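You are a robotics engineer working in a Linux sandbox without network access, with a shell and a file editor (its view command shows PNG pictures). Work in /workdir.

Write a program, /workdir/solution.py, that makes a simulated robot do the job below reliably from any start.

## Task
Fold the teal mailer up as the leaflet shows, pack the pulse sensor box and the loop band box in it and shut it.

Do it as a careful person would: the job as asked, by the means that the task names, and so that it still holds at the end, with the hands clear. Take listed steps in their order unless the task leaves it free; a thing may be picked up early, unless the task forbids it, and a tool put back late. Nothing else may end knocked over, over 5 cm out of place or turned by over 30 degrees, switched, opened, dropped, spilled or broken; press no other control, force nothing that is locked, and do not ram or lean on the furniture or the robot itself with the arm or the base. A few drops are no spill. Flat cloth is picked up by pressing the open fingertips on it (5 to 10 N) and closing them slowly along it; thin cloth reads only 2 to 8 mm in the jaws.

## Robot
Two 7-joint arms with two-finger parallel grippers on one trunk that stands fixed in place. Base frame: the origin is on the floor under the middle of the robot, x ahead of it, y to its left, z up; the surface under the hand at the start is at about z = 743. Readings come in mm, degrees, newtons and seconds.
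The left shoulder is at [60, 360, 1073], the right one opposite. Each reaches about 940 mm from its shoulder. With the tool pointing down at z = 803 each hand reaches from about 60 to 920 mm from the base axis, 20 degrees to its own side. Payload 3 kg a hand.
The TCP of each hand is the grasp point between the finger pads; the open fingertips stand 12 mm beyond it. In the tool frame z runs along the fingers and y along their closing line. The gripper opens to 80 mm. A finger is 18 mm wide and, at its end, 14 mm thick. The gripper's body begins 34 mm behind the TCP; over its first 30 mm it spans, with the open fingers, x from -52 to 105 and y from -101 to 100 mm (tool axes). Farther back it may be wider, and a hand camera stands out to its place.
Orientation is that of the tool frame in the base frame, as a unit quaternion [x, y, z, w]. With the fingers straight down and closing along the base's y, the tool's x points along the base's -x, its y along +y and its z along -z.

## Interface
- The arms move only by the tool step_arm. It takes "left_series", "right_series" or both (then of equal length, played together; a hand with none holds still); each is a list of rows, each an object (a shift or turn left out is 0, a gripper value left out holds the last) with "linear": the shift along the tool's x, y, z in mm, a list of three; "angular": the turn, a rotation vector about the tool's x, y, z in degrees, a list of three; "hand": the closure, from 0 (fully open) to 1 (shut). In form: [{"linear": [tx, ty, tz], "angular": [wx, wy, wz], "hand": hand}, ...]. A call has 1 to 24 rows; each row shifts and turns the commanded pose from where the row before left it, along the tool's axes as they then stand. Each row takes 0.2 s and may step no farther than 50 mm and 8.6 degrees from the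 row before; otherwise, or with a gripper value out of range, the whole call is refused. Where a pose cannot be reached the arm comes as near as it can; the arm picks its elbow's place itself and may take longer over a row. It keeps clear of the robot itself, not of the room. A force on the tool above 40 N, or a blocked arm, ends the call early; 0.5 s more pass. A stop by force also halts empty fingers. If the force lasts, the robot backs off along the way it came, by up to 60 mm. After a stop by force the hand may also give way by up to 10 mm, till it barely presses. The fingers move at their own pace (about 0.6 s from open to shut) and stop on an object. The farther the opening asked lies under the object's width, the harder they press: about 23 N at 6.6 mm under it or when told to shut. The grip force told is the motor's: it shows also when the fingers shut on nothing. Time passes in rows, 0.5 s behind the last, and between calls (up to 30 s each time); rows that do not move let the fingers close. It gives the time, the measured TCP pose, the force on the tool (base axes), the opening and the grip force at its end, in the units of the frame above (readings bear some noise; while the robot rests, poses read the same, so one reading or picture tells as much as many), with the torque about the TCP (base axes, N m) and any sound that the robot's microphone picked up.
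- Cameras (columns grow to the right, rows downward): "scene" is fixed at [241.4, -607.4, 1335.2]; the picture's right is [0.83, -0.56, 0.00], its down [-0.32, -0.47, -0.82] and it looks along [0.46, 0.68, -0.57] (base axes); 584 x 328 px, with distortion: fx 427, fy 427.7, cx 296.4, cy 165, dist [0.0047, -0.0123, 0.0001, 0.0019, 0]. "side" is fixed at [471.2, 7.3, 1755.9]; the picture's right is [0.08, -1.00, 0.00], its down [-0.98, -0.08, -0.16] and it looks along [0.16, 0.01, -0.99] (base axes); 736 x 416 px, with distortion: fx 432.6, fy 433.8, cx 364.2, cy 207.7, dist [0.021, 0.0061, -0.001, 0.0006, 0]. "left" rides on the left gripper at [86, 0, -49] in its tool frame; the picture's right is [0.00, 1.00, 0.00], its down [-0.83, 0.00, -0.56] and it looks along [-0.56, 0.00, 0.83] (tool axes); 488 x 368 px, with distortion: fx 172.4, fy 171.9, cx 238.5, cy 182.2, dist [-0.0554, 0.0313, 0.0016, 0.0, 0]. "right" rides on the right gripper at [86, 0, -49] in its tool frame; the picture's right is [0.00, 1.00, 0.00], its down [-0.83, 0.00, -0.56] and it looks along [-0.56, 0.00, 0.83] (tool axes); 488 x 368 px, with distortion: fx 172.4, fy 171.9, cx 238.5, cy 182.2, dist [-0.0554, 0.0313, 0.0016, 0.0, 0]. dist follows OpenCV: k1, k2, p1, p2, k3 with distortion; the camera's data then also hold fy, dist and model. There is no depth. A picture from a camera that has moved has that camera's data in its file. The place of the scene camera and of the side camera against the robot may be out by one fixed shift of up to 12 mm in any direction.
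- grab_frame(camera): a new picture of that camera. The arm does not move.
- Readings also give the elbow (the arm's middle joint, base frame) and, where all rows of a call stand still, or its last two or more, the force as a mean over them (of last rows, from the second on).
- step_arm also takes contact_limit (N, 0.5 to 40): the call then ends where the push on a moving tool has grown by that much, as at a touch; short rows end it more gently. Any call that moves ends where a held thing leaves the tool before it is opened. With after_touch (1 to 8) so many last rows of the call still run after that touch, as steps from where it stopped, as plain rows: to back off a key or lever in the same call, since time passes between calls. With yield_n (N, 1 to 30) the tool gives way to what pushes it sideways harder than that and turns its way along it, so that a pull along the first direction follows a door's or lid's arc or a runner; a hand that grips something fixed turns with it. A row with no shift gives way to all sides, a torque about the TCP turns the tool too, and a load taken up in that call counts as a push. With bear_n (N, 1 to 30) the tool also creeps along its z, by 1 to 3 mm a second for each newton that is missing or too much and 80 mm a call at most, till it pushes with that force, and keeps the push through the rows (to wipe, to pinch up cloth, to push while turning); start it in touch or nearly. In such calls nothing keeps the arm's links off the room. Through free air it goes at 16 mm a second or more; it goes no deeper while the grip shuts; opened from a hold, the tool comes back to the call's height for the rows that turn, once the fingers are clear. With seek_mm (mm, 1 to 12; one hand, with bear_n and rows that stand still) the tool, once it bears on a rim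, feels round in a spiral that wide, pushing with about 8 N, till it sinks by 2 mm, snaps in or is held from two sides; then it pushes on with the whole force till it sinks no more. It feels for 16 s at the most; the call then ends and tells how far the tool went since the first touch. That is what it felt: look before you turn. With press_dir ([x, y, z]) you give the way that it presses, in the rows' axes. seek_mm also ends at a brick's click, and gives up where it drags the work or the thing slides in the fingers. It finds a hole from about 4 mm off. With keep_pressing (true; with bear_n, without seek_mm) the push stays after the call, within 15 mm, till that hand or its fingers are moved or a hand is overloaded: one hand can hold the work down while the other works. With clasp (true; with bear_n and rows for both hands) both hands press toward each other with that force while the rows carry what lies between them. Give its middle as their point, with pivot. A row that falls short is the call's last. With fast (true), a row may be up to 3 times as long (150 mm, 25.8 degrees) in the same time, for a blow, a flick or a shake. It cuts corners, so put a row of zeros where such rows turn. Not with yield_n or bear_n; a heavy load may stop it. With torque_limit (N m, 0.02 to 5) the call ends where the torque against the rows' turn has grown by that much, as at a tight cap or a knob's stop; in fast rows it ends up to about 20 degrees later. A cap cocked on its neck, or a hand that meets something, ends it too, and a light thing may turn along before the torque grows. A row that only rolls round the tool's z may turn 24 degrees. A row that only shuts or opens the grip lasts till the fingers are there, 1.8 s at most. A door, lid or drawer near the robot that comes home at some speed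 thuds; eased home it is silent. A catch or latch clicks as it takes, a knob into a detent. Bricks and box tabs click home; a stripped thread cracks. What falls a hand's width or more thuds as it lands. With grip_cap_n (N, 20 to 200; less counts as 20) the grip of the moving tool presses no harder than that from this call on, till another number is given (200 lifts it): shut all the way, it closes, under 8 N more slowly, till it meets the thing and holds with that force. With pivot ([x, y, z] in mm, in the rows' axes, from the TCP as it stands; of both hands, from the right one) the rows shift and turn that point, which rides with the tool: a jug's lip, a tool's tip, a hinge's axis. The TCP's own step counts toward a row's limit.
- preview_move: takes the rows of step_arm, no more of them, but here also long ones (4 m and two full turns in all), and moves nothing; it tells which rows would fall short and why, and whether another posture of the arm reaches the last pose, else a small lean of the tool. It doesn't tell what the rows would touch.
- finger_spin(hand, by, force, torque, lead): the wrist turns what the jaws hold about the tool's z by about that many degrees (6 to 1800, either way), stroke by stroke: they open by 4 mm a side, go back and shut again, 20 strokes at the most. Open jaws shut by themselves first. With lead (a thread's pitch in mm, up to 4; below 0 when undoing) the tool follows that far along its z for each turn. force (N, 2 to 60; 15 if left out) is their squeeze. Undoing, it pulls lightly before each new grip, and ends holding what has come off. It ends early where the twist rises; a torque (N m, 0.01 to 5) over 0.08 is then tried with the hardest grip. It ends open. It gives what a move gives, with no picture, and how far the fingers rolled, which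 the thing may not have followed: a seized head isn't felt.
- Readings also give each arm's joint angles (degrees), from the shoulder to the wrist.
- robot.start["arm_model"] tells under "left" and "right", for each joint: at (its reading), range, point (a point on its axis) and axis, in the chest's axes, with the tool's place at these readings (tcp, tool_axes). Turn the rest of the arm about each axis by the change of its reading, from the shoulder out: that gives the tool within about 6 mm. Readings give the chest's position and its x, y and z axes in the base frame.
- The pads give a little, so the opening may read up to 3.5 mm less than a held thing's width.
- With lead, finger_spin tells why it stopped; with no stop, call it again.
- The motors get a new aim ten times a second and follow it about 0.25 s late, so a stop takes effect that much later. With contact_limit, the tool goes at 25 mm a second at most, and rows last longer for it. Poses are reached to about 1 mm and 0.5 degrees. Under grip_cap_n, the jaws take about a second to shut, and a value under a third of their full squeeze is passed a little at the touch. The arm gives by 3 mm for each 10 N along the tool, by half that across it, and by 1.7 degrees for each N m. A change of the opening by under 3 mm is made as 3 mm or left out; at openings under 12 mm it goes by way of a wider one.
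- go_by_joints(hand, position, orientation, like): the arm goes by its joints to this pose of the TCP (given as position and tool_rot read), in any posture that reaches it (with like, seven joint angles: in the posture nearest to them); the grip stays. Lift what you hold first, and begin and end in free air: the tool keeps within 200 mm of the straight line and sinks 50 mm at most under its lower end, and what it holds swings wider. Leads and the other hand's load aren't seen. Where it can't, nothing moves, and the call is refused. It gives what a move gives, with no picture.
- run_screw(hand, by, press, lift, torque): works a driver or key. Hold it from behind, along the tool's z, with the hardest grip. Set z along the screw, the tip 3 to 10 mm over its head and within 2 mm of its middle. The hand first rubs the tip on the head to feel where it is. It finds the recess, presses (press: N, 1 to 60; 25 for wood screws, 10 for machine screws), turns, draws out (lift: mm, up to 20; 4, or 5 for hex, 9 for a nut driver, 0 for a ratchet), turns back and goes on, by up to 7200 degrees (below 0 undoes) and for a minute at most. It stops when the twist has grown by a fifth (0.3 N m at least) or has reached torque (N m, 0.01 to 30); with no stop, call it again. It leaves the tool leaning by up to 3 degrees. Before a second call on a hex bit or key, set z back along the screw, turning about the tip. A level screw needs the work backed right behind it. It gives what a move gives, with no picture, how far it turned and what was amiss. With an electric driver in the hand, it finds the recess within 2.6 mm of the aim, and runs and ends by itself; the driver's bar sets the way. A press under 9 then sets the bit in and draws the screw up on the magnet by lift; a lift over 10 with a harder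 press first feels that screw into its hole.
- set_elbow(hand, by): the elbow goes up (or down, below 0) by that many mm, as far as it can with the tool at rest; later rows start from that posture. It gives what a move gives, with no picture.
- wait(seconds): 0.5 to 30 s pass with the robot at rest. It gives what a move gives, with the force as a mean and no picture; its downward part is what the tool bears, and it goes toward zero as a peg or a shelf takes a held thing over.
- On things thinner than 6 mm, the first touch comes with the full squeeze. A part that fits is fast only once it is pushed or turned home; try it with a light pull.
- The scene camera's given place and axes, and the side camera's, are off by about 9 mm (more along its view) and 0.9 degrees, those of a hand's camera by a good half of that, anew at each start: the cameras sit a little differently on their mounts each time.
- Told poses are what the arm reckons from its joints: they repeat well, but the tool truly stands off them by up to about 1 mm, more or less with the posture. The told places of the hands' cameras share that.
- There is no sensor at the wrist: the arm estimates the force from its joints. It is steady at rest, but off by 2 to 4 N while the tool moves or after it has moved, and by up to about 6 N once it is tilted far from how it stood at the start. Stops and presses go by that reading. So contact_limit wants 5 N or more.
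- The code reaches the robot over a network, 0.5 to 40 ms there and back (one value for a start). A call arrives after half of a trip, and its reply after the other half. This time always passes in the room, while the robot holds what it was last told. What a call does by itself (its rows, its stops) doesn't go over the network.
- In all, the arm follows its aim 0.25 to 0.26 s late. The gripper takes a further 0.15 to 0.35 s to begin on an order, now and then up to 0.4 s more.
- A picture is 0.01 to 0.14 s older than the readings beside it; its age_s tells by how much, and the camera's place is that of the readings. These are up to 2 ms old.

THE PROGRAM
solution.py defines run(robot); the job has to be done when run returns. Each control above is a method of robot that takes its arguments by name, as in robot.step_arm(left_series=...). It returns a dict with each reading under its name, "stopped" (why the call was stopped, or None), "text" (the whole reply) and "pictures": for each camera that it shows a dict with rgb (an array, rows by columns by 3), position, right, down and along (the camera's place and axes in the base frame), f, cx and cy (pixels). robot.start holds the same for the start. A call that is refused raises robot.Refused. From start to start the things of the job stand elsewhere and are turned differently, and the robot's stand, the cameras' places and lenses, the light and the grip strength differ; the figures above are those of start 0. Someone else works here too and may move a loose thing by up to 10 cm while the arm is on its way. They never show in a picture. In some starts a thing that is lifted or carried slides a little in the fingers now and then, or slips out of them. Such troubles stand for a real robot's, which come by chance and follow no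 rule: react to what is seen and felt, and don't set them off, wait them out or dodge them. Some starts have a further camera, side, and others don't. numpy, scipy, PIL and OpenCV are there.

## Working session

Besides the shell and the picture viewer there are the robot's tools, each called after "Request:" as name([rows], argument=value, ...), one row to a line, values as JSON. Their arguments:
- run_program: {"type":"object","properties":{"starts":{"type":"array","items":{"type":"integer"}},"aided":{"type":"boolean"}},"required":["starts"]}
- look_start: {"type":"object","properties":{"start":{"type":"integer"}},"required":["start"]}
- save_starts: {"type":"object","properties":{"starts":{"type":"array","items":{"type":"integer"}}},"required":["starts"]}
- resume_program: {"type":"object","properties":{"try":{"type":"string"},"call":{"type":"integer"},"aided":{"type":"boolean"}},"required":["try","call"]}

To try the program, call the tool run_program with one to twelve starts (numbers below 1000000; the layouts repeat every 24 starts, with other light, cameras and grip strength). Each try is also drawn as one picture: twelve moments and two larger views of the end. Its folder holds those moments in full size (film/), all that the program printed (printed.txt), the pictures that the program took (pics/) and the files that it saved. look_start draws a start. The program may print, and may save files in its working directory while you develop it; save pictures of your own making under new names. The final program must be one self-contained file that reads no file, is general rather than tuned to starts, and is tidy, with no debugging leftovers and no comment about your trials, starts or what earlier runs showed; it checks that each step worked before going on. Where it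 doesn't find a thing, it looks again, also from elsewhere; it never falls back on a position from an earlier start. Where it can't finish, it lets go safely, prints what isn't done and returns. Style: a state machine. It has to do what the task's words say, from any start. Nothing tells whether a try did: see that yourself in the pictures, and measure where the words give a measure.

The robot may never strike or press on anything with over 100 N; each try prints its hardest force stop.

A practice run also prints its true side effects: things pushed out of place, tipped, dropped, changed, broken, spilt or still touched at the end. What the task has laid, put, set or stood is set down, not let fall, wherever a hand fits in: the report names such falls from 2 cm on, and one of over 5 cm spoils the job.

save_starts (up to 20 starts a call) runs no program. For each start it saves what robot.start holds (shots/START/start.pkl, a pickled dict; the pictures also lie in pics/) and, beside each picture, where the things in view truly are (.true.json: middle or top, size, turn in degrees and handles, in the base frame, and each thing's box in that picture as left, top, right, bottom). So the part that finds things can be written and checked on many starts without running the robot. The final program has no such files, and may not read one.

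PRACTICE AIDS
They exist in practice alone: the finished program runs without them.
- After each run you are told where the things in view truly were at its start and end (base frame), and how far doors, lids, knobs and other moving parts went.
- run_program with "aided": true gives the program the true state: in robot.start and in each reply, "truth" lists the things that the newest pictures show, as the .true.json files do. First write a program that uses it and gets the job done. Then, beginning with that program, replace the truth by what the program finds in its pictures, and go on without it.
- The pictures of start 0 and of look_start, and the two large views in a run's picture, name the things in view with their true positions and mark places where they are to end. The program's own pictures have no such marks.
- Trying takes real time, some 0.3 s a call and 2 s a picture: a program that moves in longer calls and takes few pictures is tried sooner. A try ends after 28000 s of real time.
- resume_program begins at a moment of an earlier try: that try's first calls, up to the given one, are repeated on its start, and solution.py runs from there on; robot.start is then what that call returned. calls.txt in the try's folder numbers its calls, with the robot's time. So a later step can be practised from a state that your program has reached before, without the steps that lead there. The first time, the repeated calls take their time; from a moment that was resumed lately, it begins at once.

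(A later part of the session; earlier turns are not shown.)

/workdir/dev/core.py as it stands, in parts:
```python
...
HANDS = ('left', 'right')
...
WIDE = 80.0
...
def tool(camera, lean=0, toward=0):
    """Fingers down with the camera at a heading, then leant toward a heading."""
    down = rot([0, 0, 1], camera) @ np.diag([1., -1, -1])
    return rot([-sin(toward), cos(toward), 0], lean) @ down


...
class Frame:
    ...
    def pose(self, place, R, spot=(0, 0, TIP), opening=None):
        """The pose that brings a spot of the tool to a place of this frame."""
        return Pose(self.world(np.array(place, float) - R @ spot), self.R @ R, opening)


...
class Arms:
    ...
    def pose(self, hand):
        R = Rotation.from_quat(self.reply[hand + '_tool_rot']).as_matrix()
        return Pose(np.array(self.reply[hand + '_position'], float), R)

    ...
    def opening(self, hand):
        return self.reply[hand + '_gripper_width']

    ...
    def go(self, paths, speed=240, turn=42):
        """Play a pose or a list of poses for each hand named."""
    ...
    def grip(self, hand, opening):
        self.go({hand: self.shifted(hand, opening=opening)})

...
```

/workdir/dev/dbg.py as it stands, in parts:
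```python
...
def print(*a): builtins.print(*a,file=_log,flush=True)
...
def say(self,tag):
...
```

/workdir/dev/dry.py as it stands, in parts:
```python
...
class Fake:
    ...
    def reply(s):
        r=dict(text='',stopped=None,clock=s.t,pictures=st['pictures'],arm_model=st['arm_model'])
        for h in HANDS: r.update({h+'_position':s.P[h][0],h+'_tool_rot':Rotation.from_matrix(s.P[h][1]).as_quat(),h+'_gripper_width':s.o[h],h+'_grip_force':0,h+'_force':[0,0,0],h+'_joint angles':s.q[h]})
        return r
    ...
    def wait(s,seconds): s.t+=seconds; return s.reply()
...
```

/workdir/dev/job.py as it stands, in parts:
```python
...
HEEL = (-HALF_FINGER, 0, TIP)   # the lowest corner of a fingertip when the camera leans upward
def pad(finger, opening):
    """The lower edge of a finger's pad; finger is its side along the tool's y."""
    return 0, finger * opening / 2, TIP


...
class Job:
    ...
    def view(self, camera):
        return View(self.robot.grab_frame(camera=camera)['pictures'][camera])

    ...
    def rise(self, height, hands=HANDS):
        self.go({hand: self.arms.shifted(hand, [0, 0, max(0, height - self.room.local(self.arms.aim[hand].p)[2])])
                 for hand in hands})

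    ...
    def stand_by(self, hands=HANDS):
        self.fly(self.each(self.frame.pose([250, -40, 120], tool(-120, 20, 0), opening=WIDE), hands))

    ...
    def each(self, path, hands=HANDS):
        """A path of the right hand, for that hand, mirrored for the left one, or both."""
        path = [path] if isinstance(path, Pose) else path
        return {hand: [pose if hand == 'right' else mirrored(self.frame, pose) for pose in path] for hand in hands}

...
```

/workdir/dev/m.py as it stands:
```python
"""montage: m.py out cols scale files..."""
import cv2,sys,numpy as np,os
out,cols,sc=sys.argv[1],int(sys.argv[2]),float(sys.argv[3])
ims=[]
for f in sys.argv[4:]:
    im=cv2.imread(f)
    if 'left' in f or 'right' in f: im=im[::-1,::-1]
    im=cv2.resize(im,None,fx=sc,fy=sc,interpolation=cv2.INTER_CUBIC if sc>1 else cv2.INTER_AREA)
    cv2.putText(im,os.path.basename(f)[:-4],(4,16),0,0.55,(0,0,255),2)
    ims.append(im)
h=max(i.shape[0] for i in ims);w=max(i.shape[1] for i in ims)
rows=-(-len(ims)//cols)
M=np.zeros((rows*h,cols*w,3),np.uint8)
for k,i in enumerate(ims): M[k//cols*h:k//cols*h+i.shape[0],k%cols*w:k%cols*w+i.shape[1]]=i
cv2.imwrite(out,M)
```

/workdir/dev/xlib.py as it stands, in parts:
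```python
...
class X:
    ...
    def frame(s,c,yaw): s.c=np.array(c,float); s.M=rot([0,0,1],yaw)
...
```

Request:
resume_program(try="053_start0", call=100, aided=true)

```text
start 0: the program ran to its end; ended at 511 s after 56 calls; force stops 0; side effects: member box is still touched; picture: runs/054_start0/film.png
truly, at the start (base frame, mm): teal mailer middle [568.0, 10.0, 745.0], turned -70.0 degrees; pulse sensor box middle [747.0, 370.0, 752.0], turned -172.0 degrees; teal mailer inside top [572.0, 12.0, 746.0], turned -70.0 degrees; loop band box middle [621.0, -292.0, 752.0], turned -76.0 degrees; teal mailer right front ear middle [527.0, -131.0, 745.0], turned to -0.0 degrees (shut 90.0, open 0.0); teal mailer right outer wall middle [611.0, -111.0, 745.0], turned to -0.0 degrees (shut 90.0, open 0.0); teal mailer right wall top middle [622.0, -143.0, 745.0], turned to 0.0 degrees (shut 90.0, open 0.0); teal mailer left inner wall middle [502.0, 195.0, 745.0], turned to 0.0 degrees (shut 90.0, open 0.0); teal mailer right inner wall middle [633.0, -174.0, 745.0], turned to 0.0 degrees (shut 90.0, open 0.0); teal mailer front wall middle [486.0, -18.0, 745.0], turned to 0.0 degrees (shut 90.0, open 0.0); teal mailer left wall top middle [514.0, 164.0, 745.0], turned to 0.0 degrees (shut 90.0, open 0.0); teal mailer left outer wall middle [525.0, 132.0, 745.0], turned to -0.0 degrees (shut 90.0, open 0.0); teal mailer left front ear middle [447.0, 95.0, 745.0], turned to -0.0 degrees (shut 90.0, open 0.0); teal mailer right back ear middle [689.0, -74.0, 745.0], turned to 0.0 degrees (shut 90.0, open 0.0); teal mailer left back ear middle [609.0, 152.0, 745.0], turned to 0.0 degrees (shut 90.0, open 0.0); teal mailer back wall middle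 [650.0, 40.0, 745.0], turned to -0.0 degrees (shut 90.0, open 0.0)
truly, at the end (base frame, mm): teal mailer middle [544.0, -59.0, 745.0], turned -87.0 degrees; pulse sensor box middle [555.0, 421.0, 752.0], turned 180.0 degrees; teal mailer inside top [548.0, -59.0, 746.0], turned -87.0 degrees; teal mailer left wall top middle [536.0, 103.0, 745.0], turned to -0.2 degrees (shut 90.0, open 0.0); teal mailer left inner wall middle [535.0, 137.0, 745.0], turned to 0.2 degrees (shut 90.0, open 0.0); teal mailer left outer wall middle [538.0, 69.0, 745.0], turned to 0.0 degrees (shut 90.0, open 0.0); teal mailer front wall middle [482.0, -62.0, 775.0], turned to 79.8 degrees (shut 90.0, open 0.0); teal mailer left front ear middle [493.0, 53.0, 777.0], turned to 39.6 degrees (shut 90.0, open 0.0); teal mailer back wall middle [602.0, -57.0, 776.0], turned to 86.3 degrees (shut 90.0, open 0.0); teal mailer left back ear middle [608.0, 61.0, 773.0], turned to -27.3 degrees (shut 90.0, open 0.0); teal mailer right front ear middle [501.0, -178.0, 776.0], turned to 32.0 degrees (shut 90.0, open 0.0); teal mailer right back ear middle [593.0, -172.0, 775.0], turned to 36.8 degrees (shut 90.0, open 0.0); teal mailer right outer wall middle [550.0, -188.0, 745.0], turned to 0.0 degrees (shut 90.0, open 0.0); teal mailer lid middle [608.0, -56.0, 861.0], turned to 0.4 degrees (shut 90.0, open 0.0); teal mailer left lid wing middle [603.0, 53.0, 861.0], turned to 0.0 degrees (shut 90.0, open 0.0); teal mailer right wall top middle [552.0, -222.0, 745.0], turned to -0.0 degrees (shut 90.0, open 0.0)
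truly, parts that move: teal mailer right front ear turns from 90 (shut) to 0 (open) degrees: -0 at the start, -30.2 to 79.9 on the way, 32 at the end; teal mailer right outer wall turns from 90 (shut) to 0 (open) degrees: -0 at the start, -0 to -0 on the way, 0 at the end; teal mailer right wall top turns from 90 (shut) to 0 (open) degrees: 0 at the start, 0 to 0 on the way, -0 at the end; teal mailer left inner wall turns from 90 (shut) to 0 (open) degrees: 0 at the start, 0 to 0.2 on the way, 0.2 at the end; teal mailer right inner wall turns from 90 (shut) to 0 (open) degrees: 0 at the start, 0 to 0 on the way, 0 at the end; teal mailer front wall turns from 90 (shut) to 0 (open) degrees: 0 at the start, 0 to 88.5 on the way, 79.8 at the end; teal mailer left wall top turns from 90 (shut) to 0 (open) degrees: 0 at the start, -0.2 to 0 on the way, -0.2 at the end; teal mailer left outer wall turns from 90 (shut) to 0 (open) degrees: -0 at the start, -0 to -0 on the way, 0 at the end
```

```bash
cd /workdir; dev/log | grep -v "stops so far" | cut -c1-200
```

```text
# 054_start0
81 == bend_ears t=232 at [535. -68.] -88 llag 9.5,-5.9,23.8 rlag -262.4,-155.4,-107.0 | moved -1,2,0 y1 t0 | F83 B87 lf40 lb-27 rf38 rb37
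asis 0 12 12 12 12 12 12 12 12
(0, 0, -4) 0 17 16 16 16 16 16 16 16 16 16 16 16 16 16
(6, -116, -4) 0 18 18 18 18 18 18 18 18 18 18 18 18 18 18
(8, -70, -4, 0, 0) 0 17 16 16 16 16 16 16 16 16 16 16 16 16 16
```

```bash
cd /workdir
dev/rep core.py <<'E'
    def fly(self, paths, speed=240):
        """Go through poses in free air, waiting at each for the fingers, and count on from where the hands truly are."""
        paths = {hand: [path] if isinstance(path, Pose) else path for hand, path in paths.items()}
        openings = {hand: self.opening(hand) for hand in paths}
        padded = {hand: [] for hand in paths}
        for k in range(max(map(len, paths.values()))):
            goals = {hand: path[min(k, len(path) - 1)] for hand, path in paths.items()}
            wanted = {hand: openings[hand] if goal.opening is None else goal.opening for hand, goal in goals.items()}
            moving = any(abs(wanted[hand] - openings[hand]) > 3 for hand in paths)
            openings = wanted
            for hand, goal in goals.items():
                padded[hand] += [goal] * (5 if moving else 1)
        self.go(padded, speed)
        self.aim.update({hand: self.pose(hand) for hand in paths})
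E
dev/mk 051_start0 bend_ears
```

```text
resume 051_start0 call 81
```

Request:
resume_program(try="051_start0", call=81, aided=true)

```text
start 0: the program ran to its end; ended at 308 s after 45 calls; force stops 1, the hardest at 44 N; side effects: none; picture: runs/055_start0/film.png
truly, at the start (base frame, mm): teal mailer middle [568.0, 10.0, 745.0], turned -70.0 degrees; pulse sensor box middle [747.0, 370.0, 752.0], turned -172.0 degrees; teal mailer inside top [572.0, 12.0, 746.0], turned -70.0 degrees; loop band box middle [621.0, -292.0, 752.0], turned -76.0 degrees; teal mailer right front ear middle [527.0, -131.0, 745.0], turned to -0.0 degrees (shut 90.0, open 0.0); teal mailer right outer wall middle [611.0, -111.0, 745.0], turned to -0.0 degrees (shut 90.0, open 0.0); teal mailer right wall top middle [622.0, -143.0, 745.0], turned to 0.0 degrees (shut 90.0, open 0.0); teal mailer left inner wall middle [502.0, 195.0, 745.0], turned to 0.0 degrees (shut 90.0, open 0.0); teal mailer right inner wall middle [633.0, -174.0, 745.0], turned to 0.0 degrees (shut 90.0, open 0.0); teal mailer front wall middle [486.0, -18.0, 745.0], turned to 0.0 degrees (shut 90.0, open 0.0); teal mailer left wall top middle [514.0, 164.0, 745.0], turned to 0.0 degrees (shut 90.0, open 0.0); teal mailer left outer wall middle [525.0, 132.0, 745.0], turned to -0.0 degrees (shut 90.0, open 0.0); teal mailer left front ear middle [447.0, 95.0, 745.0], turned to -0.0 degrees (shut 90.0, open 0.0); teal mailer right back ear middle [689.0, -74.0, 745.0], turned to 0.0 degrees (shut 90.0, open 0.0); teal mailer left back ear middle [609.0, 152.0, 745.0], turned to 0.0 degrees (shut 90.0, open 0.0); teal mailer back wall middle [650.0, 40.0, 745.0], turned to -0.0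 degrees (shut 90.0, open 0.0)
truly, at the end (base frame, mm): teal mailer middle [465.0, -49.0, 745.0], turned -85.0 degrees; pulse sensor box middle [555.0, 421.0, 752.0], turned 180.0 degrees; teal mailer inside top [469.0, -49.0, 746.0], turned -85.0 degrees; loop band box middle [539.0, -467.0, 752.0], turned 0.0 degrees; teal mailer left inner wall middle [447.0, 146.0, 745.0], turned to 0.1 degrees (shut 90.0, open 0.0); teal mailer right inner wall middle [484.0, -244.0, 745.0], turned to -0.0 degrees (shut 90.0, open 0.0); teal mailer left wall top middle [450.0, 113.0, 745.0], turned to -0.1 degrees (shut 90.0, open 0.0); teal mailer right wall top middle [481.0, -211.0, 745.0], turned to -0.0 degrees (shut 90.0, open 0.0); teal mailer left outer wall middle [453.0, 79.0, 745.0], turned to 0.1 degrees (shut 90.0, open 0.0); teal mailer right outer wall middle [477.0, -178.0, 745.0], turned to 0.0 degrees (shut 90.0, open 0.0); teal mailer right front ear middle [437.0, -156.0, 777.0], turned to 70.1 degrees (shut 90.0, open 0.0); teal mailer left front ear middle [420.0, 41.0, 778.0], turned to 93.0 degrees (shut 90.0, open 0.0); teal mailer right back ear middle [511.0, -150.0, 776.0], turned to 67.7 degrees (shut 90.0, open 0.0); teal mailer left back ear middle [491.0, 49.0, 777.0], turned to 89.7 degrees (shut 90.0, open 0.0); teal mailer left lid wing middle [523.0, 66.0, 861.0], turned to 0.1 degrees (shut 90.0, open 0.0); teal mailer right lid wing middle [544.0, -152.0, 861.0], turned to 0.0 degrees (shut 90.0, open 0.0)
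truly, parts that move: teal mailer right front ear turns from 90 (shut) to 0 (open) degrees: -0 at the start, -30.2 to 118.8 on the way, 70.1 at the end; teal mailer right outer wall turns from 90 (shut) to 0 (open) degrees: -0 at the start, -0 to 0.7 on the way, 0 at the end; teal mailer right wall top turns from 90 (shut) to 0 (open) degrees: 0 at the start, 0 to 0.4 on the way, -0 at the end; teal mailer left inner wall turns from 90 (shut) to 0 (open) degrees: 0 at the start, 0 to 0.2 on the way, 0.1 at the end; teal mailer right inner wall turns from 90 (shut) to 0 (open) degrees: 0 at the start, 0 to 0.2 on the way, -0 at the end; teal mailer front wall turns from 90 (shut) to 0 (open) degrees: 0 at the start, 0 to 92 on the way, 81.3 at the end; teal mailer left wall top turns from 90 (shut) to 0 (open) degrees: 0 at the start, -0.2 to 0 on the way, -0.1 at the end; teal mailer left outer wall turns from 90 (shut) to 0 (open) degrees: -0 at the start, -0 to 0.1 on the way, 0.1 at the end
```

```bash
cd /workdir; dev/log | cut -c1-200
```

```text
# 055_start0
81 == bend_ears t=191 at [535. -68.] -88 llag -0.8,1.4,6.3 rlag -1.0,0.0,-1.1 | F88 B93 lf-30 lb-27 rf-30? rb-27
89 free llag 1.1,1.0,4.8 rlag -0.3,0.3,0.8 | moved -1,1,0 y2 t0 | B87 rf38
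92 free | moved -1,1,0 y1 t0 | F84 rb37
100 free rlag -0.6,0.6,4.5 | moved -2,3,0 y0 t0 | lf40
103 free llag 0.7,-1.0,-0.5 | moved -2,3,0 y0 t0 | F82 lb40
106 == crease_ears t=241 at [538. -66.] -88 | F82 B87 lf40 lb40 rf38 rb37
108 caught rlag 2.0,-0.5,0.4 | moved 1,2,0 y0 t0 | F92 B91 lf97 lb96 rf96 rb95
109 pushed llag -1.5,0.2,0.1 | moved -17,3,1 y0 t1 | lf156 lb150 rf118 rb113
110 held rlag 1.1,-0.5,0.6 | moved -16,2,1 y0 t1 | 
114 == overhang_sides t=284 at [549.   4.] -90 | F81 B84 lf93 lb90 rf70? rb68?
118 pushed llag -0.9,0.4,0.5 rlag -1.1,-0.0,0.1 | moved 50,-84,0 y5 t0 | 
122 == raise_sides t=299 at [465. -48.] -85 | F81 B84 lf93? lb90 rf70 rb68
125 down rlag 0.8,0.8,11.6 | 
  ! 126 stops so far: 1, the hardest at 44 N | stopped in row 7 (right hand): the force on the tool passed its limit at 44 N (the readings are from after the stop); the commanded pose is now the measu
Trouble('a move ended early: stopped in row 7 (right hand): the force on the tool passed its limit at 44 N (the readings are from after the stop); the commanded pose is now the measured one')
126 ABORT | 
[ -1.  27.  30. 152.  53.  -4. -22.] [-15.  22.  22. 153.  20.   6. -19.]
```

```bash
cd /workdir
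dev/rep job.py <<'E'
    def hold_flap(self, hand, u, opening, depth):
        """Press a flat side flap down with both fingertips."""
        def press(w):
            return self.frame.pose([u, 0, w], tool(180, 38, 0), HEEL, opening)
        self.rise(30, [hand])
        self.fly(self.each([press(30), press(8)], [hand]))
        self.go(self.each(press(-depth), [hand]), speed=8)

    def crease_ears(self):
        def push(u, opening, w=36):
            return self.frame.pose([u, 0, w], tool(180, 69, 0), opening=opening)

        def nudge(end, u, v):
            return self.frame.pose([u, end * v, 36], tool(180 + end * 15, 69, end * 15), pad(end, 60), 60)

        for worker, helper in (HANDS, HANDS[::-1]):
            self.hold_flap(helper, 186, 72, 1.5)
            self.fly(self.each([push(170, WIDE, 70), push(150, WIDE)], [worker]))
            self.go(self.each([push(128, WIDE), push(128, 58), push(120, 58), push(120, 36), push(95, 36)], [worker]), speed=40)
            self.say('caught')
            self.go(self.each(push(70, 36), [worker]), speed=25)
            self.say('pushed')
            self.arms.wait(25)
            self.go(self.each([push(70, 24), push(78, 24), push(78, 13), push(110, 13)], [worker]), speed=25)
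            self.say('back')
            for end in (-1, 1) if worker == 'right' else ():
                self.fly(self.each([nudge(end, 118, 70), nudge(end, 86, 70)], [worker]))
                self.go(self.each([nudge(end, 86, 55), nudge(end, 86, 64), nudge(end, 118, 64)], [worker]), speed=30)
                self.say('nudged')
            self.go(self.each([push(140, 60), push(170, 60, 70)], [worker]))
            self.rise(70)
            self.stand_by()
            self.view('side')
            self.look()
        return 'overhang_sides'
#####
self.hold_flap(132, 60, 1.5)
=====
self.hold_flap('left', 132, 60, 1.5)
#####
self.hold_flap(186, 72, 3)
=====
self.hold_flap('left', 186, 72, 3)
E
dev/mk 055_start0 crease_ears stop=overhang_sides;  A="{'front wall':88,'back wall':90,'right front ear':80,'right back ear':80,'left front ear':80,'left back ear':80}" python3 dev/dry.py 2>/dev/null | cut -c1-200 | head -30; dev/mk 055_start0 crease_ears
```

```text
resume 055_start0 call 106
hold_flap go(each(press(-depth), [hand]), speed=8)   | rfinger-ri:-2
crease_ears go(each([push(128, WIDE), push(128, 58), push(120,   | lfinger-lf:-5 lfinger-lb:-6
crease_ears go(each(push(70, 36), [worker]), speed=25)   | lfinger-lf:-7 lfinger-lb:-7
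crease_ears go(each([push(70, 24), push(78, 24), push(78, 13),   | lfinger-lf:-7 lfinger-lb:-7
hold_flap go(each(press(-depth), [hand]), speed=8)   | lfinger-li:-2
crease_ears go(each([push(128, WIDE), push(128, 58), push(120,   | rfinger-rf:-5 rfinger-rb:-5
crease_ears go(each(push(70, 36), [worker]), speed=25)   | rfinger-rf:-7 rfinger-rb:-7
crease_ears go(each([push(70, 24), push(78, 24), push(78, 13),   | rfinger-rf:-7 rfinger-rb:-7
crease_ears fly(each([nudge(end, 118, 70), nudge(end, 86, 70)]   | rfinger-rf:-3
crease_ears go(each([nudge(end, 86, 55), nudge(end, 86, 64), n   | rfinger-rf:-1 rfinger-rb:-3 rfinger-F:-2
crease_ears fly(each([nudge(end, 118, 70), nudge(end, 86, 70)]   | rfinger-rb:-2 rcam-rw:-11
crease_ears go(each([nudge(end, 86, 55), nudge(end, 86, 64), n   | rfinger-rf:-3 rfinger-rb:-1 rcam-rw:-6 rfinger-B:-1
8 | F82? B87? lf40? lb40? rf38? rb37?
134 == overhang_sides t=101 at [538. -66.] -88 | F82? B87? lf40? lb40? rf38? rb37?
resume 055_start0 call 106
```

```bash
cd /workdir; sed -i 's/pad(end, 60), 60)/pad(end, WIDE), WIDE)/; s/\[nudge(end, 118, 70), nudge(end, 86, 70)\]/[nudge(end, 122, 68), nudge(end, 86, 68)]/; s/nudge(end, 118, 64)/nudge(end, 122, 64)/' dev/job.py
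dev/mk 055_start0 crease_ears stop=overhang_sides;  A="{'front wall':88,'back wall':90,'right front ear':80,'right back ear':80,'left front ear':80,'left back ear':80}" python3 dev/dry.py 2>/dev/null | cut -c1-200 | grep nudge; dev/mk 055_start0 crease_ears
```

```text
resume 055_start0 call 106
crease_ears fly(each([nudge(end, 122, 68), nudge(end, 86, 68)]   | rfinger-rb:2
crease_ears go(each([nudge(end, 86, 55), nudge(end, 86, 64), n   | rfinger-rb:2 rfinger-F:-2 rfinger-rf:-1
crease_ears fly(each([nudge(end, 122, 68), nudge(end, 86, 68)]   | rfinger-rf:2 rcam-rw:1
crease_ears go(each([nudge(end, 86, 55), nudge(end, 86, 64), n   | rfinger-rf:2 rfinger-B:-1 rfinger-rb:1
resume 055_start0 call 106
```

Request:
resume_program(try="055_start0", call=106, aided=true)

```text
start 0: the program ran to its end; ended at 434 s after 80 calls; force stops 0; side effects: none; picture: runs/056_start0/film.png
truly, at the start (base frame, mm): teal mailer middle [568.0, 10.0, 745.0], turned -70.0 degrees; pulse sensor box middle [747.0, 370.0, 752.0], turned -172.0 degrees; teal mailer inside top [572.0, 12.0, 746.0], turned -70.0 degrees; loop band box middle [621.0, -292.0, 752.0], turned -76.0 degrees; teal mailer right front ear middle [527.0, -131.0, 745.0], turned to -0.0 degrees (shut 90.0, open 0.0); teal mailer right outer wall middle [611.0, -111.0, 745.0], turned to -0.0 degrees (shut 90.0, open 0.0); teal mailer right wall top middle [622.0, -143.0, 745.0], turned to 0.0 degrees (shut 90.0, open 0.0); teal mailer left inner wall middle [502.0, 195.0, 745.0], turned to 0.0 degrees (shut 90.0, open 0.0); teal mailer right inner wall middle [633.0, -174.0, 745.0], turned to 0.0 degrees (shut 90.0, open 0.0); teal mailer front wall middle [486.0, -18.0, 745.0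], turned to 0.0 degrees (shut 90.0, open 0.0); teal mailer left wall top middle [514.0, 164.0, 745.0], turned to 0.0 degrees (shut 90.0, open 0.0); teal mailer left outer wall middle [525.0, 132.0, 745.0], turned to -0.0 degrees (shut 90.0, open 0.0); teal mailer left front ear middle [447.0, 95.0, 745.0], turned to -0.0 degrees (shut 90.0, open 0.0); teal mailer right back ear middle [689.0, -74.0, 745.0], turned to 0.0 degrees (shut 90.0, open 0.0); teal mailer left back ear middle [609.0, 152.0, 745.0], turned to 0.0 degrees (shut 90.0, open 0.0); teal mailer back wall middle [650.0, 40.0, 745.0], turned to -0.0 degrees (shut 90.0, open 0.0)
truly, at the end (base frame, mm): teal mailer middle [540.0, -83.0, 745.0], turned -93.0 degrees; pulse sensor box middle [555.0, 421.0, 752.0], turned 180.0 degrees; teal mailer inside top [544.0, -83.0, 746.0], turned -93.0 degrees; loop band box middle [539.0, -467.0, 752.0], turned 0.0 degrees; teal mailer right wall top middle [533.0, -222.0, 794.0], turned to 50.3 degrees (shut 90.0, open 0.0); teal mailer right inner wall middle [534.0, -193.0, 808.0], turned to 61.0 degrees (shut 90.0, open 0.0); teal mailer left wall top middle [547.0, 53.0, 796.0], turned to 55.7 degrees (shut 90.0, open 0.0); teal mailer right outer wall middle [534.0, -202.0, 768.0], turned to 47.6 degrees (shut 90.0, open 0.0); teal mailer right lid wing middle [600.0, -196.0, 861.0], turned to 0.0 degrees (shut 90.0, open 0.0); teal mailer left inner wall middle [545.0, 25.0, 813.0], turned to 44.9 degrees (shut 90.0, open 0.0); teal mailer right front ear middle [501.0, -179.0, 776.0], turned to 82.4 degrees (shut 90.0, open 0.0); teal mailer left outer wall middle [546.0, 34.0, 769.0], turned to 51.0 degrees (shut 90.0, open 0.0); teal mailer right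 back ear middle [569.0, -183.0, 776.0], turned to 82.2 degrees (shut 90.0, open 0.0); teal mailer left front ear middle [511.0, 16.0, 776.0], turned to 83.1 degrees (shut 90.0, open 0.0); teal mailer left lid wing middle [611.0, 23.0, 861.0], turned to 0.0 degrees (shut 90.0, open 0.0); teal mailer left back ear middle [579.0, 13.0, 776.0], turned to 83.0 degrees (shut 90.0, open 0.0)
truly, parts that move: teal mailer right front ear turns from 90 (shut) to 0 (open) degrees: -0 at the start, -30.2 to 134.9 on the way, 82.4 at the end; teal mailer right outer wall turns from 90 (shut) to 0 (open) degrees: -0 at the start, -2.5 to 90.3 on the way, 47.6 at the end; teal mailer right wall top turns from 90 (shut) to 0 (open) degrees: 0 at the start, -0.1 to 91.7 on the way, 50.3 at the end; teal mailer left inner wall turns from 90 (shut) to 0 (open) degrees: 0 at the start, 0 to 85.6 on the way, 44.9 at the end; teal mailer right inner wall turns from 90 (shut) to 0 (open) degrees: 0 at the start, 0 to 105.5 on the way, 61 at the end; teal mailer front wall turns from 90 (shut) to 0 (open) degrees: 0 at the start, 0 to 92.4 on the way, 85.7 at the end; teal mailer left wall top turns from 90 (shut) to 0 (open) degrees: 0 at the start, -0.2 to 96.3 on the way, 55.7 at the end; teal mailer left outer wall turns from 90 (shut) to 0 (open) degrees: -0 at the start, -2.3 to 90.3 on the way, 51 at the end
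```

```bash
cd /workdir; dev/log | cut -c1-200
```

```text
# 056_start0
106 == crease_ears t=242 at [538. -66.] -88 | F82 B87 lf40 lb40 rf38 rb37
111 caught llag -0.9,-0.1,0.0 rlag 0.4,0.6,4.6 | moved 1,-1,2 y1 t1 | lf93 lb96
112 pushed rlag 1.7,1.4,4.4 | moved 2,-0,3 y1 t2 | F87 B90 lf133 lb139 lo-2 ro2
114 back | moved 2,-0,0 y1 t0 | F81 B83 lf80 lb83 lo0 ro-0
123 caught llag 0.0,-0.0,4.7 rlag 1.7,0.5,-0.5 | moved 0,0,2 y0 t1 | rf91 rb92
124 pushed | moved -1,1,3 y0 t2 | F87 B86 lo2 rf133 rb135 ro-2
126 back rlag 0.3,1.0,0.1 | F82 B81 lo-0 rf80 rb81 ro0
128 nudged | moved 0,2,0 y0 t0 | F92
130 nudged rlag -0.7,-0.1,1.4 | B92
134 == overhang_sides t=351 at [539. -67.] -87 | F92 B92 lf80 lb83 rf80 rb81
138 pushed llag 0.1,1.4,0.4 | moved -3,-92,0 y-4 t0 | B87
142 == raise_sides t=365 at [447. -69.] -91 | F92 B87 lf79 lb83 rf80 rb81
145 down | 
146 squeezed llag -2.0,0.2,0.5 rlag 1.9,-0.6,0.9 | 
147 pried rlag 2.7,-0.6,1.5 | lo2 lt5 li5 ro2 rt5 ri5
148 carried llag -1.3,-0.1,1.3 | moved 0,90,-0 y0 t0 | lo-0 lt9 li9 ro-0 rt9 ri9
149 raised llag -0.9,0.7,1.2 rlag 1.2,-0.0,1.8 | moved 0,91,-0 y0 t0 | lo2 lt14 li13 rt14 ri14
150 raised llag 0.2,0.0,1.1 rlag -0.1,-0.9,1.7 | moved 1,90,-0 y0 t0 | lo8 lt27 li16 ro7 rt28 ri18
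151 raised | moved 1,90,-0 y0 t0 | F89 lo24 lt34 ro24 rt35
152 raised llag 1.0,-0.6,1.0 | moved 1,90,-0 y0 t0 | F86 lf81 lo43 lt42 ro44 rt41 ri16
155 == roll_sides t=391 at [537. -72.] -91 | F85 B86 lf79 lb83 lo18 lt19 li5 rf80 rb81 ro18 rt19 ri6
157 =upright llag 0.6,-1.0,-0.4 | F83 B83 lf85 lb86 lo69 lt33 li11 rf85 rb86 ro69 rt32 ri12
158 over | lf88 lb88 lo81 rf88 rb88 ro80
159 over rlag 0.6,-0.3,1.0 | lo87 lt41 li14 ro85 rt41 ri16
160 over | lt59 ro86 rt59
161 level rlag -0.2,-0.1,1.5 | lf90 lb90 lo90 lt77 rf91 rb90 ro90 rt74
164 pinch | lt80 rf95 rt86
165 pinch | li12 rf90 ro89 rt91 ri42
166 pinch | lt82 ri63
167 pinch rlag -0.5,-0.2,2.5 rgrip 18.7/20N | lo87 lt84 rt86 ri79
168 pinch rgrip 18.4/14N | moved 2,1,-0 y0 t0 | lo84 lt86 ri81
169 pinch rgrip 15.0/19N | moved 3,1,-0 y0 t0 | lf88 lb88 lo82 lt88 rt74 ri96
171 open | moved 2,1,-0 y0 t0 | rt70 ri106
175 pinch | moved 2,1,-0 y0 t0 | F85 B85 lf92 lb92 lo84 lt81 li30
176 pinch llag 1.0,-0.2,-0.2 | lf89 lb89 lo88 lt96 li39 ro49 rt50 ri61
177 pinch lgrip 28.6/2N | moved -0,2,-0 y0 t0 | li57
178 pinch llag 1.2,-0.2,1.0 lgrip 21.8/7N | moved 1,2,-0 y0 t0 | li66
179 pinch lgrip 19.7/18N | moved -2,2,-0 y0 t0 | lt87 li77
180 pinch lgrip 18.0/22N | moved -3,2,-0 y0 t0 | lo90 lt81 li86
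182 open | moved -9,2,-0 y0 t0 | lo87 lt78 li69
186 == pack t=434 at [540. -83.] -93 | F85 B85 lf83 lb83 lo51 lt56 li45 rf82 rb82 ro48 rt50 ri61
```

```bash
cd /workdir
cat > dev/e3.py <<'E'
def roll_sides(self):
    A=self.arms; A.aim={h:A.pose(h) for h in HANDS}
    def pinch(u, w, lean, opening):
        return self.frame.pose([u, 0, w], tool(-90, lean, 0), pad(1, opening), opening)
    for hand in HANDS[::-1]:
        for pose in ((58, 55, 10, 46), (63, 36, 3, 38))*(hand=='left')+((72, 22, 0, 28), (77, 20, 0, 23),(83, 21, 0, 17),(90, 22, 0, 10)):
            self.go(self.each(pinch(*pose), [hand]), speed=12, turn=15)
            self.say('pinch')
        for k in range(3):
            A.grip(hand,0); self.say('shut')
            for i in range(2): A.wait(1.5); self.say('wait')
            if A.opening(hand)<11: break
            A.grip(hand,A.opening(hand)+6); self.say('eased')
        self.view(hand)
        self.arms.grip(hand, 40)
        self.say('open')
        self.rise(110, [hand])
        self.view(hand)
        self.say('=risen')
        self.stand_by([hand])
    self.view('side'); self.look()
    return 'pack'
Job.roll_sides=roll_sides
E
dev/mk e3.py 056_start0 roll_sides
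```

```text
resume 056_start0 call 155
```

Request:
resume_program(try="056_start0", call=166, aided=true)

```text
start 0: the program ran to its end; ended at 446 s after 28 calls; force stops 0; side effects: none; picture: runs/057_start0/film.png
truly, at the start (base frame, mm): teal mailer middle [568.0, 10.0, 745.0], turned -70.0 degrees; pulse sensor box middle [747.0, 370.0, 752.0], turned -172.0 degrees; teal mailer inside top [572.0, 12.0, 746.0], turned -70.0 degrees; loop band box middle [621.0, -292.0, 752.0], turned -76.0 degrees; teal mailer right front ear middle [527.0, -131.0, 745.0], turned to -0.0 degrees (shut 90.0, open 0.0); teal mailer right outer wall middle [611.0, -111.0, 745.0], turned to -0.0 degrees (shut 90.0, open 0.0); teal mailer right wall top middle [622.0, -143.0, 745.0], turned to 0.0 degrees (shut 90.0, open 0.0); teal mailer left inner wall middle [502.0, 195.0, 745.0], turned to 0.0 degrees (shut 90.0, open 0.0); teal mailer right inner wall middle [633.0, -174.0, 745.0], turned to 0.0 degrees (shut 90.0, open 0.0); teal mailer front wall middle [486.0, -18.0, 745.0], turned to 0.0 degrees (shut 90.0, open 0.0); teal mailer left wall top middle [514.0, 164.0, 745.0], turned to 0.0 degrees (shut 90.0, open 0.0); teal mailer left outer wall middle [525.0, 132.0, 745.0], turned to -0.0 degrees (shut 90.0, open 0.0); teal mailer left front ear middle [447.0, 95.0, 745.0], turned to -0.0 degrees (shut 90.0, open 0.0); teal mailer right back ear middle [689.0, -74.0, 745.0], turned to 0.0 degrees (shut 90.0, open 0.0); teal mailer left back ear middle [609.0, 152.0, 745.0], turned to 0.0 degrees (shut 90.0, open 0.0); teal mailer back wall middle [650.0, 40.0, 745.0], turned to -0.0 degrees (shut 90.0, open 0.0)
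truly, at the end (base frame, mm): teal mailer middle [540.0, -72.0, 745.0], turned -91.0 degrees; pulse sensor box middle [555.0, 421.0, 752.0], turned 180.0 degrees; teal mailer inside top [544.0, -72.0, 746.0], turned -91.0 degrees; loop band box middle [539.0, -467.0, 752.0], turned 0.0 degrees; teal mailer left wall top middle [541.0, 23.0, 807.0], turned to 69.7 degrees (shut 90.0, open 0.0); teal mailer right wall top middle [538.0, -167.0, 807.0], turned to 69.6 degrees (shut 90.0, open 0.0); teal mailer left lid wing middle [606.0, 37.0, 861.0], turned to 0.0 degrees (shut 90.0, open 0.0); teal mailer right lid wing middle [603.0, -182.0, 861.0], turned to 0.0 degrees (shut 90.0, open 0.0); teal mailer left front ear middle [507.0, 24.0, 776.0], turned to 89.5 degrees (shut 90.0, open 0.0); teal mailer right front ear middle [505.0, -167.0, 776.0], turned to 89.5 degrees (shut 90.0, open 0.0); teal mailer left outer wall middle [541.0, 26.0, 776.0], turned to 89.8 degrees (shut 90.0, open 0.0); teal mailer right outer wall middle [538.0, -170.0, 776.0], turned to 89.8 degrees (shut 90.0, open 0.0); teal mailer left inner wall middle [541.0, 19.0, 778.0], turned to 108.7 degrees (shut 90.0, open 0.0); teal mailer right inner wall middle [539.0, -163.0, 778.0], turned to 108.3 degrees (shut 90.0, open 0.0); teal mailer left back ear middle [575.0, 23.0, 776.0], turned to 89.5 degrees (shut 90.0, open 0.0); teal mailer right back ear middle [572.0, -167.0, 776.0], turned to 89.5 degrees (shut 90.0, open 0.0)
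truly, parts that move: teal mailer right front ear turns from 90 (shut) to 0 (open) degrees: -0 at the start, -0 to 134.9 on the way, 89.5 at the end; teal mailer right outer wall turns from 90 (shut) to 0 (open) degrees: -0 at the start, -2.5 to 90.3 on the way, 89.8 at the end; teal mailer right wall top turns from 90 (shut) to 0 (open) degrees: 0 at the start, -0.1 to 91.8 on the way, 69.6 at the end; teal mailer left inner wall turns from 90 (shut) to 0 (open) degrees: 0 at the start, 0 to 110.1 on the way, 108.7 at the end; teal mailer right inner wall turns from 90 (shut) to 0 (open) degrees: 0 at the start, 0 to 109.8 on the way, 108.3 at the end; teal mailer front wall turns from 90 (shut) to 0 (open) degrees: 0 at the start, 0 to 86.8 on the way, 85.6 at the end; teal mailer left wall top turns from 90 (shut) to 0 (open) degrees: 0 at the start, -0.2 to 96.5 on the way, 69.7 at the end; teal mailer left outer wall turns from 90 (shut) to 0 (open) degrees: -0 at the start, -2.3 to 90.3 on the way, 89.8 at the end
```

```bash
cd /workdir; dev/log | cut -c1-200
```

```text
# 057_start0
155 == roll_sides t=408 at [537. -72.] -91 llag 164.0,130.2,-81.5 rlag -165.9,129.9,-92.2 | F84 B84 lf89 lb89 lo89 lt82 li12 rf90 rb89 ro89 rt92 ri63
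156 pinch | ri67
157 pinch rlag -0.7,0.0,1.1 rgrip 22.4/2N | ri71
158 pinch rgrip 20.1/9N | moved 2,1,-0 y0 t0 | lo84 lt87 rt82 ri84
159 pinch rgrip 13.6/12N | moved 4,1,-0 y0 t0 | lo81 lt90 rt70 ri103
160 shut rgrip 9.2/23N | ri110
161 wait rgrip 9.2/23N | 
162 wait rgrip 9.2/23N | 
164 open | 
166 =risen rlag -0.4,0.6,-1.1 | F84 B84 lf88 lb88 lo81 lt90 li11 rf90 rb90 ro90 rt70 ri109
168 pinch llag 0.5,-0.1,0.9 | moved 3,2,-0 y0 t0 | lb92 lo84 lt81 li31
169 pinch | moved 1,2,-0 y0 t0 | lb89 lo88 lt95 li40
170 pinch | moved 1,2,-0 y0 t0 | li59
  ! 171 stopped in row 2 (left hand): the held thing left the tool; the commanded pose is now the measured one
172 pinch | moved -0,2,-0 y0 t0 | lt91 li73
173 pinch lgrip 19.0/7N | moved -1,2,-0 y0 t0 | lt81 li87
174 pinch lgrip 12.9/10N | moved -1,2,-0 y0 t0 | lo90 lt70 li105
175 shut lgrip 9.2/23N | moved -0,3,-0 y0 t0 | li110
176 wait lgrip 9.2/23N | moved -0,3,-0 y0 t0 | 
177 wait lgrip 9.2/23N | moved -0,3,-0 y0 t0 | 
179 open | moved -0,3,-0 y0 t0 | 
181 =risen llag 1.0,-0.1,-0.6 | moved -0,3,-0 y0 t0 | F86 B86 lf90 lb90 lo90 lt70 li109 rf90? rb90? ro90 rt70 ri108?
183 == pack t=446 at [540. -72.] -91 | F85 B85 lf90 lb90 lo90 lt70 li109 rf90 rb90 ro90 rt70 ri108
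```

```bash
cd /workdir; cat > dev/e3.py <<'E'
def pack(self):
    A=self.arms
    for hand in HANDS[::-1]:
        P=lambda w:self.each(self.frame.pose([94-7,0,w],tool(-90),opening=0),[hand])
        self.fly(P(80))
        for w in (65,62,60,58,56,54,70):
            self.go(P(w),speed=8); self.say(f"={w} {A.reply[hand+'_force'][2]}")
        self.view(hand)
        self.stand_by([hand])
    self.view('side'); self.look()
    return 'next'
Job.pack=pack
E
dev/mk e3.py 057_start0 pack
```

```text
resume 057_start0 call 183
```

Request:
resume_program(try="057_start0", call=194, aided=true)

```text
start 0: the program ran to its end; ended at 475 s after 21 calls; force stops 0; side effects: none; picture: runs/058_start0/film.png
truly, at the start (base frame, mm): teal mailer middle [568.0, 10.0, 745.0], turned -70.0 degrees; pulse sensor box middle [747.0, 370.0, 752.0], turned -172.0 degrees; teal mailer inside top [572.0, 12.0, 746.0], turned -70.0 degrees; loop band box middle [621.0, -292.0, 752.0], turned -76.0 degrees; teal mailer right front ear middle [527.0, -131.0, 745.0], turned to -0.0 degrees (shut 90.0, open 0.0); teal mailer right outer wall middle [611.0, -111.0, 745.0], turned to -0.0 degrees (shut 90.0, open 0.0); teal mailer right wall top middle [622.0, -143.0, 745.0], turned to 0.0 degrees (shut 90.0, open 0.0); teal mailer left inner wall middle [502.0, 195.0, 745.0], turned to 0.0 degrees (shut 90.0, open 0.0); teal mailer right inner wall middle [633.0, -174.0, 745.0], turned to 0.0 degrees (shut 90.0, open 0.0); teal mailer front wall middle [486.0, -18.0, 745.0], turned to 0.0 degrees (shut 90.0, open 0.0); teal mailer left wall top middle [514.0, 164.0, 745.0], turned to 0.0 degrees (shut 90.0, open 0.0); teal mailer left outer wall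 middle [525.0, 132.0, 745.0], turned to -0.0 degrees (shut 90.0, open 0.0); teal mailer left front ear middle [447.0, 95.0, 745.0], turned to -0.0 degrees (shut 90.0, open 0.0); teal mailer right back ear middle [689.0, -74.0, 745.0], turned to 0.0 degrees (shut 90.0, open 0.0); teal mailer left back ear middle [609.0, 152.0, 745.0], turned to 0.0 degrees (shut 90.0, open 0.0); teal mailer back wall middle [650.0, 40.0, 745.0], turned to -0.0 degrees (shut 90.0, open 0.0)
truly, at the end (base frame, mm): teal mailer middle [539.0, -72.0, 745.0], turned -91.0 degrees; pulse sensor box middle [555.0, 421.0, 752.0], turned 180.0 degrees; teal mailer inside top [543.0, -72.0, 746.0], turned -91.0 degrees; loop band box middle [539.0, -467.0, 752.0], turned 0.0 degrees; teal mailer left wall top middle [541.0, 23.0, 807.0], turned to 69.9 degrees (shut 90.0, open 0.0); teal mailer right wall top middle [538.0, -168.0, 807.0], turned to 69.8 degrees (shut 90.0, open 0.0); teal mailer left lid wing middle [606.0, 36.0, 861.0], turned to 0.0 degrees (shut 90.0, open 0.0); teal mailer right lid wing middle [603.0, -183.0, 861.0], turned to 0.0 degrees (shut 90.0, open 0.0); teal mailer right front ear middle [504.0, -167.0, 776.0], turned to 89.5 degrees (shut 90.0, open 0.0); teal mailer left front ear middle [507.0, 23.0, 776.0], turned to 89.5 degrees (shut 90.0, open 0.0); teal mailer left outer wall middle [541.0, 26.0, 776.0], turned to 89.8 degrees (shut 90.0, open 0.0); teal mailer right outer wall middle [538.0, -171.0, 776.0], turned to 89.7 degrees (shut 90.0, open 0.0); teal mailer left inner wall middle [541.0, 19.0, 778.0], turned to 108.1 degrees (shut 90.0, open 0.0); teal mailer right inner wall middle [538.0, -163.0, 778.0], turned to 107.6 degrees (shut 90.0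, open 0.0); teal mailer left back ear middle [574.0, 22.0, 776.0], turned to 89.5 degrees (shut 90.0, open 0.0); teal mailer right back ear middle [572.0, -168.0, 776.0], turned to 89.5 degrees (shut 90.0, open 0.0)
truly, parts that move: teal mailer right front ear turns from 90 (shut) to 0 (open) degrees: -0 at the start, -0 to 89.9 on the way, 89.5 at the end; teal mailer right outer wall turns from 90 (shut) to 0 (open) degrees: -0 at the start, -0 to 90.3 on the way, 89.7 at the end; teal mailer right wall top turns from 90 (shut) to 0 (open) degrees: 0 at the start, 0 to 91.8 on the way, 69.8 at the end; teal mailer left inner wall turns from 90 (shut) to 0 (open) degrees: 0 at the start, 0 to 110.1 on the way, 108.1 at the end; teal mailer right inner wall turns from 90 (shut) to 0 (open) degrees: 0 at the start, 0 to 109.8 on the way, 107.6 at the end; teal mailer front wall turns from 90 (shut) to 0 (open) degrees: 0 at the start, 0 to 85.6 on the way, 85.6 at the end; teal mailer left wall top turns from 90 (shut) to 0 (open) degrees: 0 at the start, 0 to 96.5 on the way, 69.9 at the end; teal mailer left outer wall turns from 90 (shut) to 0 (open) degrees: -0 at the start, -0 to 90 on the way, 89.8 at the end
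```

```bash
cd /workdir; dev/log | cut -c1-200; tail -2 runs/057_start0/calls.txt
```

```text
# 058_start0
183 == pack t=446 at [540. -72.] -91 | F86 B85 lf90 lb90 lo90 lt70 li109 rf90 rb90? ro90 rt70 ri108
185 =65 2.8 rlag -0.3,0.6,1.1 | F86 B86 lf90? lb90? lo89 lt70 li109 rf90 rb90? ro90 rt70 ri108
186 =62 7.1 rlag -0.4,0.4,2.9 | F86 B86 lf90? lb90? lo89 lt70 li109 rf90 rb90? ro90 rt70 ri108
187 =60 12.2 rlag -0.4,0.4,4.4 | F86 B86 lf90? lb90? lo89 lt70 li109 rf90 rb90? ro90 rt70 ri108
188 =58 14.5 rlag -0.4,0.6,6.0 | F86 B86 lf90? lb90? lo89 lt70 li109 rf90 rb90? ro90 rt70 ri108
189 =56 19.1 rlag -0.6,1.0,7.5 | F86 B86 lf90? lb90? lo89 lt70 li109 rf90 rb90? ro90 rt70 ri108
190 =54 22.1 rlag -0.7,0.9,9.2 | F86 B86 lf90? lb90? lo89 lt70 li109 rf90 rb90? ro90 rt70 ri108
191 =70 -0.8 | F86 B86 lf90? lb90? lo90 lt70 li108 rf90 rb90? ro90 rt70 ri108
195 =65 2.9 llag -0.4,0.1,1.3 | F86 B86 lf90 lb90 lo90 lt70 li108 rf90? rb90? ro89 rt70 ri108?
196 =62 7.0 llag -0.1,0.2,3.3 | F86 B86 lf90 lb90 lo90 lt70 li108 rf90? rb90? ro90 rt70 ri108?
197 =60 10.0 llag 0.4,0.6,4.9 | F86 B86 lf90 lb90 lo90 lt70 li108 rf90? rb90? ro89 rt70 ri108?
198 =58 11.9 llag 0.3,0.7,6.6 | F86 B86 lf90 lb90 lo90 lt70 li108 rf90? rb90? ro89 rt70 ri108?
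199 =56 16.1 llag 0.4,0.7,8.1 | F86 B86 lf90 lb90 lo90 lt70 li108 rf90? rb90? ro89 rt70 ri108?
200 =54 19.8 llag 0.8,0.7,9.7 | F86 B86 lf90 lb90 lo90 lt70 li108 rf90? rb90? ro89 rt70 ri108?
201 =70 -1.5 | F86 B86 lf90 lb90 lo90 lt70 li108 rf90? rb90? ro89 rt70 ri108?
204 == next t=475 at [539. -72.] -91 | F85 B85 lf90 lb90 lo90 lt70 li108 rf90 rb90 ro90 rt70 ri108
193 445.9 s step_arm
194 446.0 s grab_frame
```

```bash
cd /workdir; ls runs/058_start0/pics runs/057_start0/pics | grep png; python3 dev/m.py view/a.png 2 1.7 runs/058_start0/pics/*right.png $(ls runs/057_start0/pics/*right.png | tail -1)
```

```text
216_right.png
219_right.png
232_left.png
235_left.png
237_side.png
238_side.png
248_right.png
258_left.png
260_side.png
```

View /workdir/view/a.png

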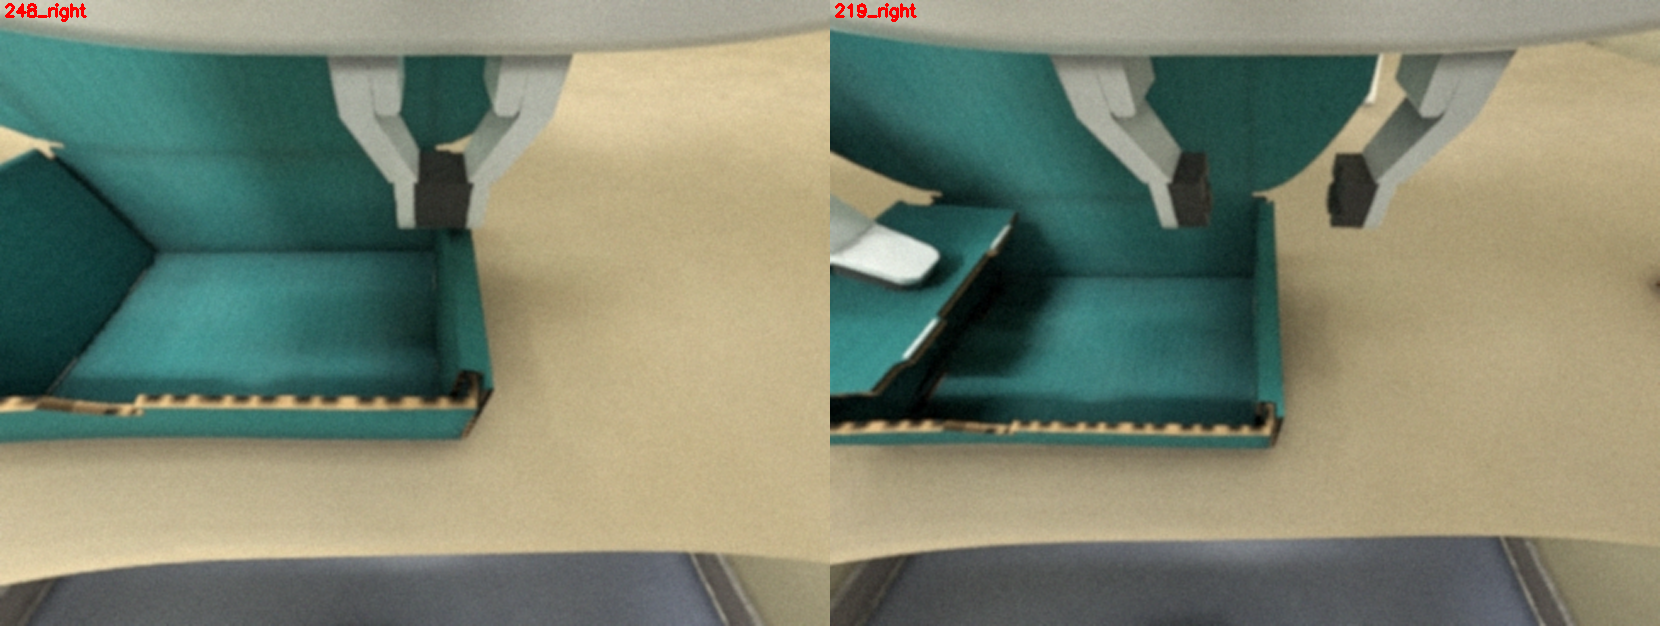

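```bash
cd /workdir; grep -il "sound\|click\|thud\|heard" runs/*/log.txt runs/*/printed.txt runs/*/calls.txt | head; grep -ih "sound\|click\|thud\|heard" runs/*/log.txt runs/*/printed.txt | head -5 | cut -c1-200; python3 - <<'E'
import pickle
P=pickle.load(open('runs/058_start0/pics.pkl','rb'))
c,cam,r,T=P[-1]; print(r.keys())
for n in ('teal mailer','inside','right inner wall','right wall top','right outer wall','right front ear'): print(T.get(n))
E
```

```text
dict_keys(['stopped', 'text', 'taken', 'pictures'])
{'name': 'teal mailer', 'centre': [539.0, -72.0, 745.0], 'size': [196.0, 113.0, 3.0], 'yaw': -91.0, 'tilt': 0, 'foot_top_z': [743.0, 746.0]}
{'name': 'teal mailer inside', 'top': [543.0, -72.0, 746.0], 'size': [152.0, 86.0], 'yaw': -91.0}
{'name': 'teal mailer right inner wall', 'centre': [538.0, -163.0, 778.0], 'handles': [[538.0, -162.0, 756.0]], 'moves': 'turns', 'axis': [-1.0, 0.01, 0.0], 'pivot': [538.0, -165.0, 808.0], 'now': 107.6, 'shut_open': [90.0, 0.0]}
{'name': 'teal mailer right wall top', 'centre': [538.0, -168.0, 807.0], 'moves': 'turns', 'axis': [-1.0, 0.01, 0.0], 'pivot': [538.0, -171.0, 806.0], 'now': 69.8, 'shut_open': [90.0, 0.0]}
{'name': 'teal mailer right outer wall', 'centre': [538.0, -171.0, 776.0], 'moves': 'turns', 'axis': [-1.0, 0.01, 0.0], 'pivot': [538.0, -171.0, 745.0], 'now': 89.7, 'shut_open': [90.0, 0.0]}
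{'name': 'teal mailer right front ear', 'centre': [504.0, -167.0, 776.0], 'handles': [[524.0, -167.0, 774.0]], 'moves': 'turns', 'axis': [-0.08, 0.0, 1.0], 'pivot': [479.0, -166.0, 776.0], 'now': 89.5, 'shut_open': [90.0, 0.0]}
```

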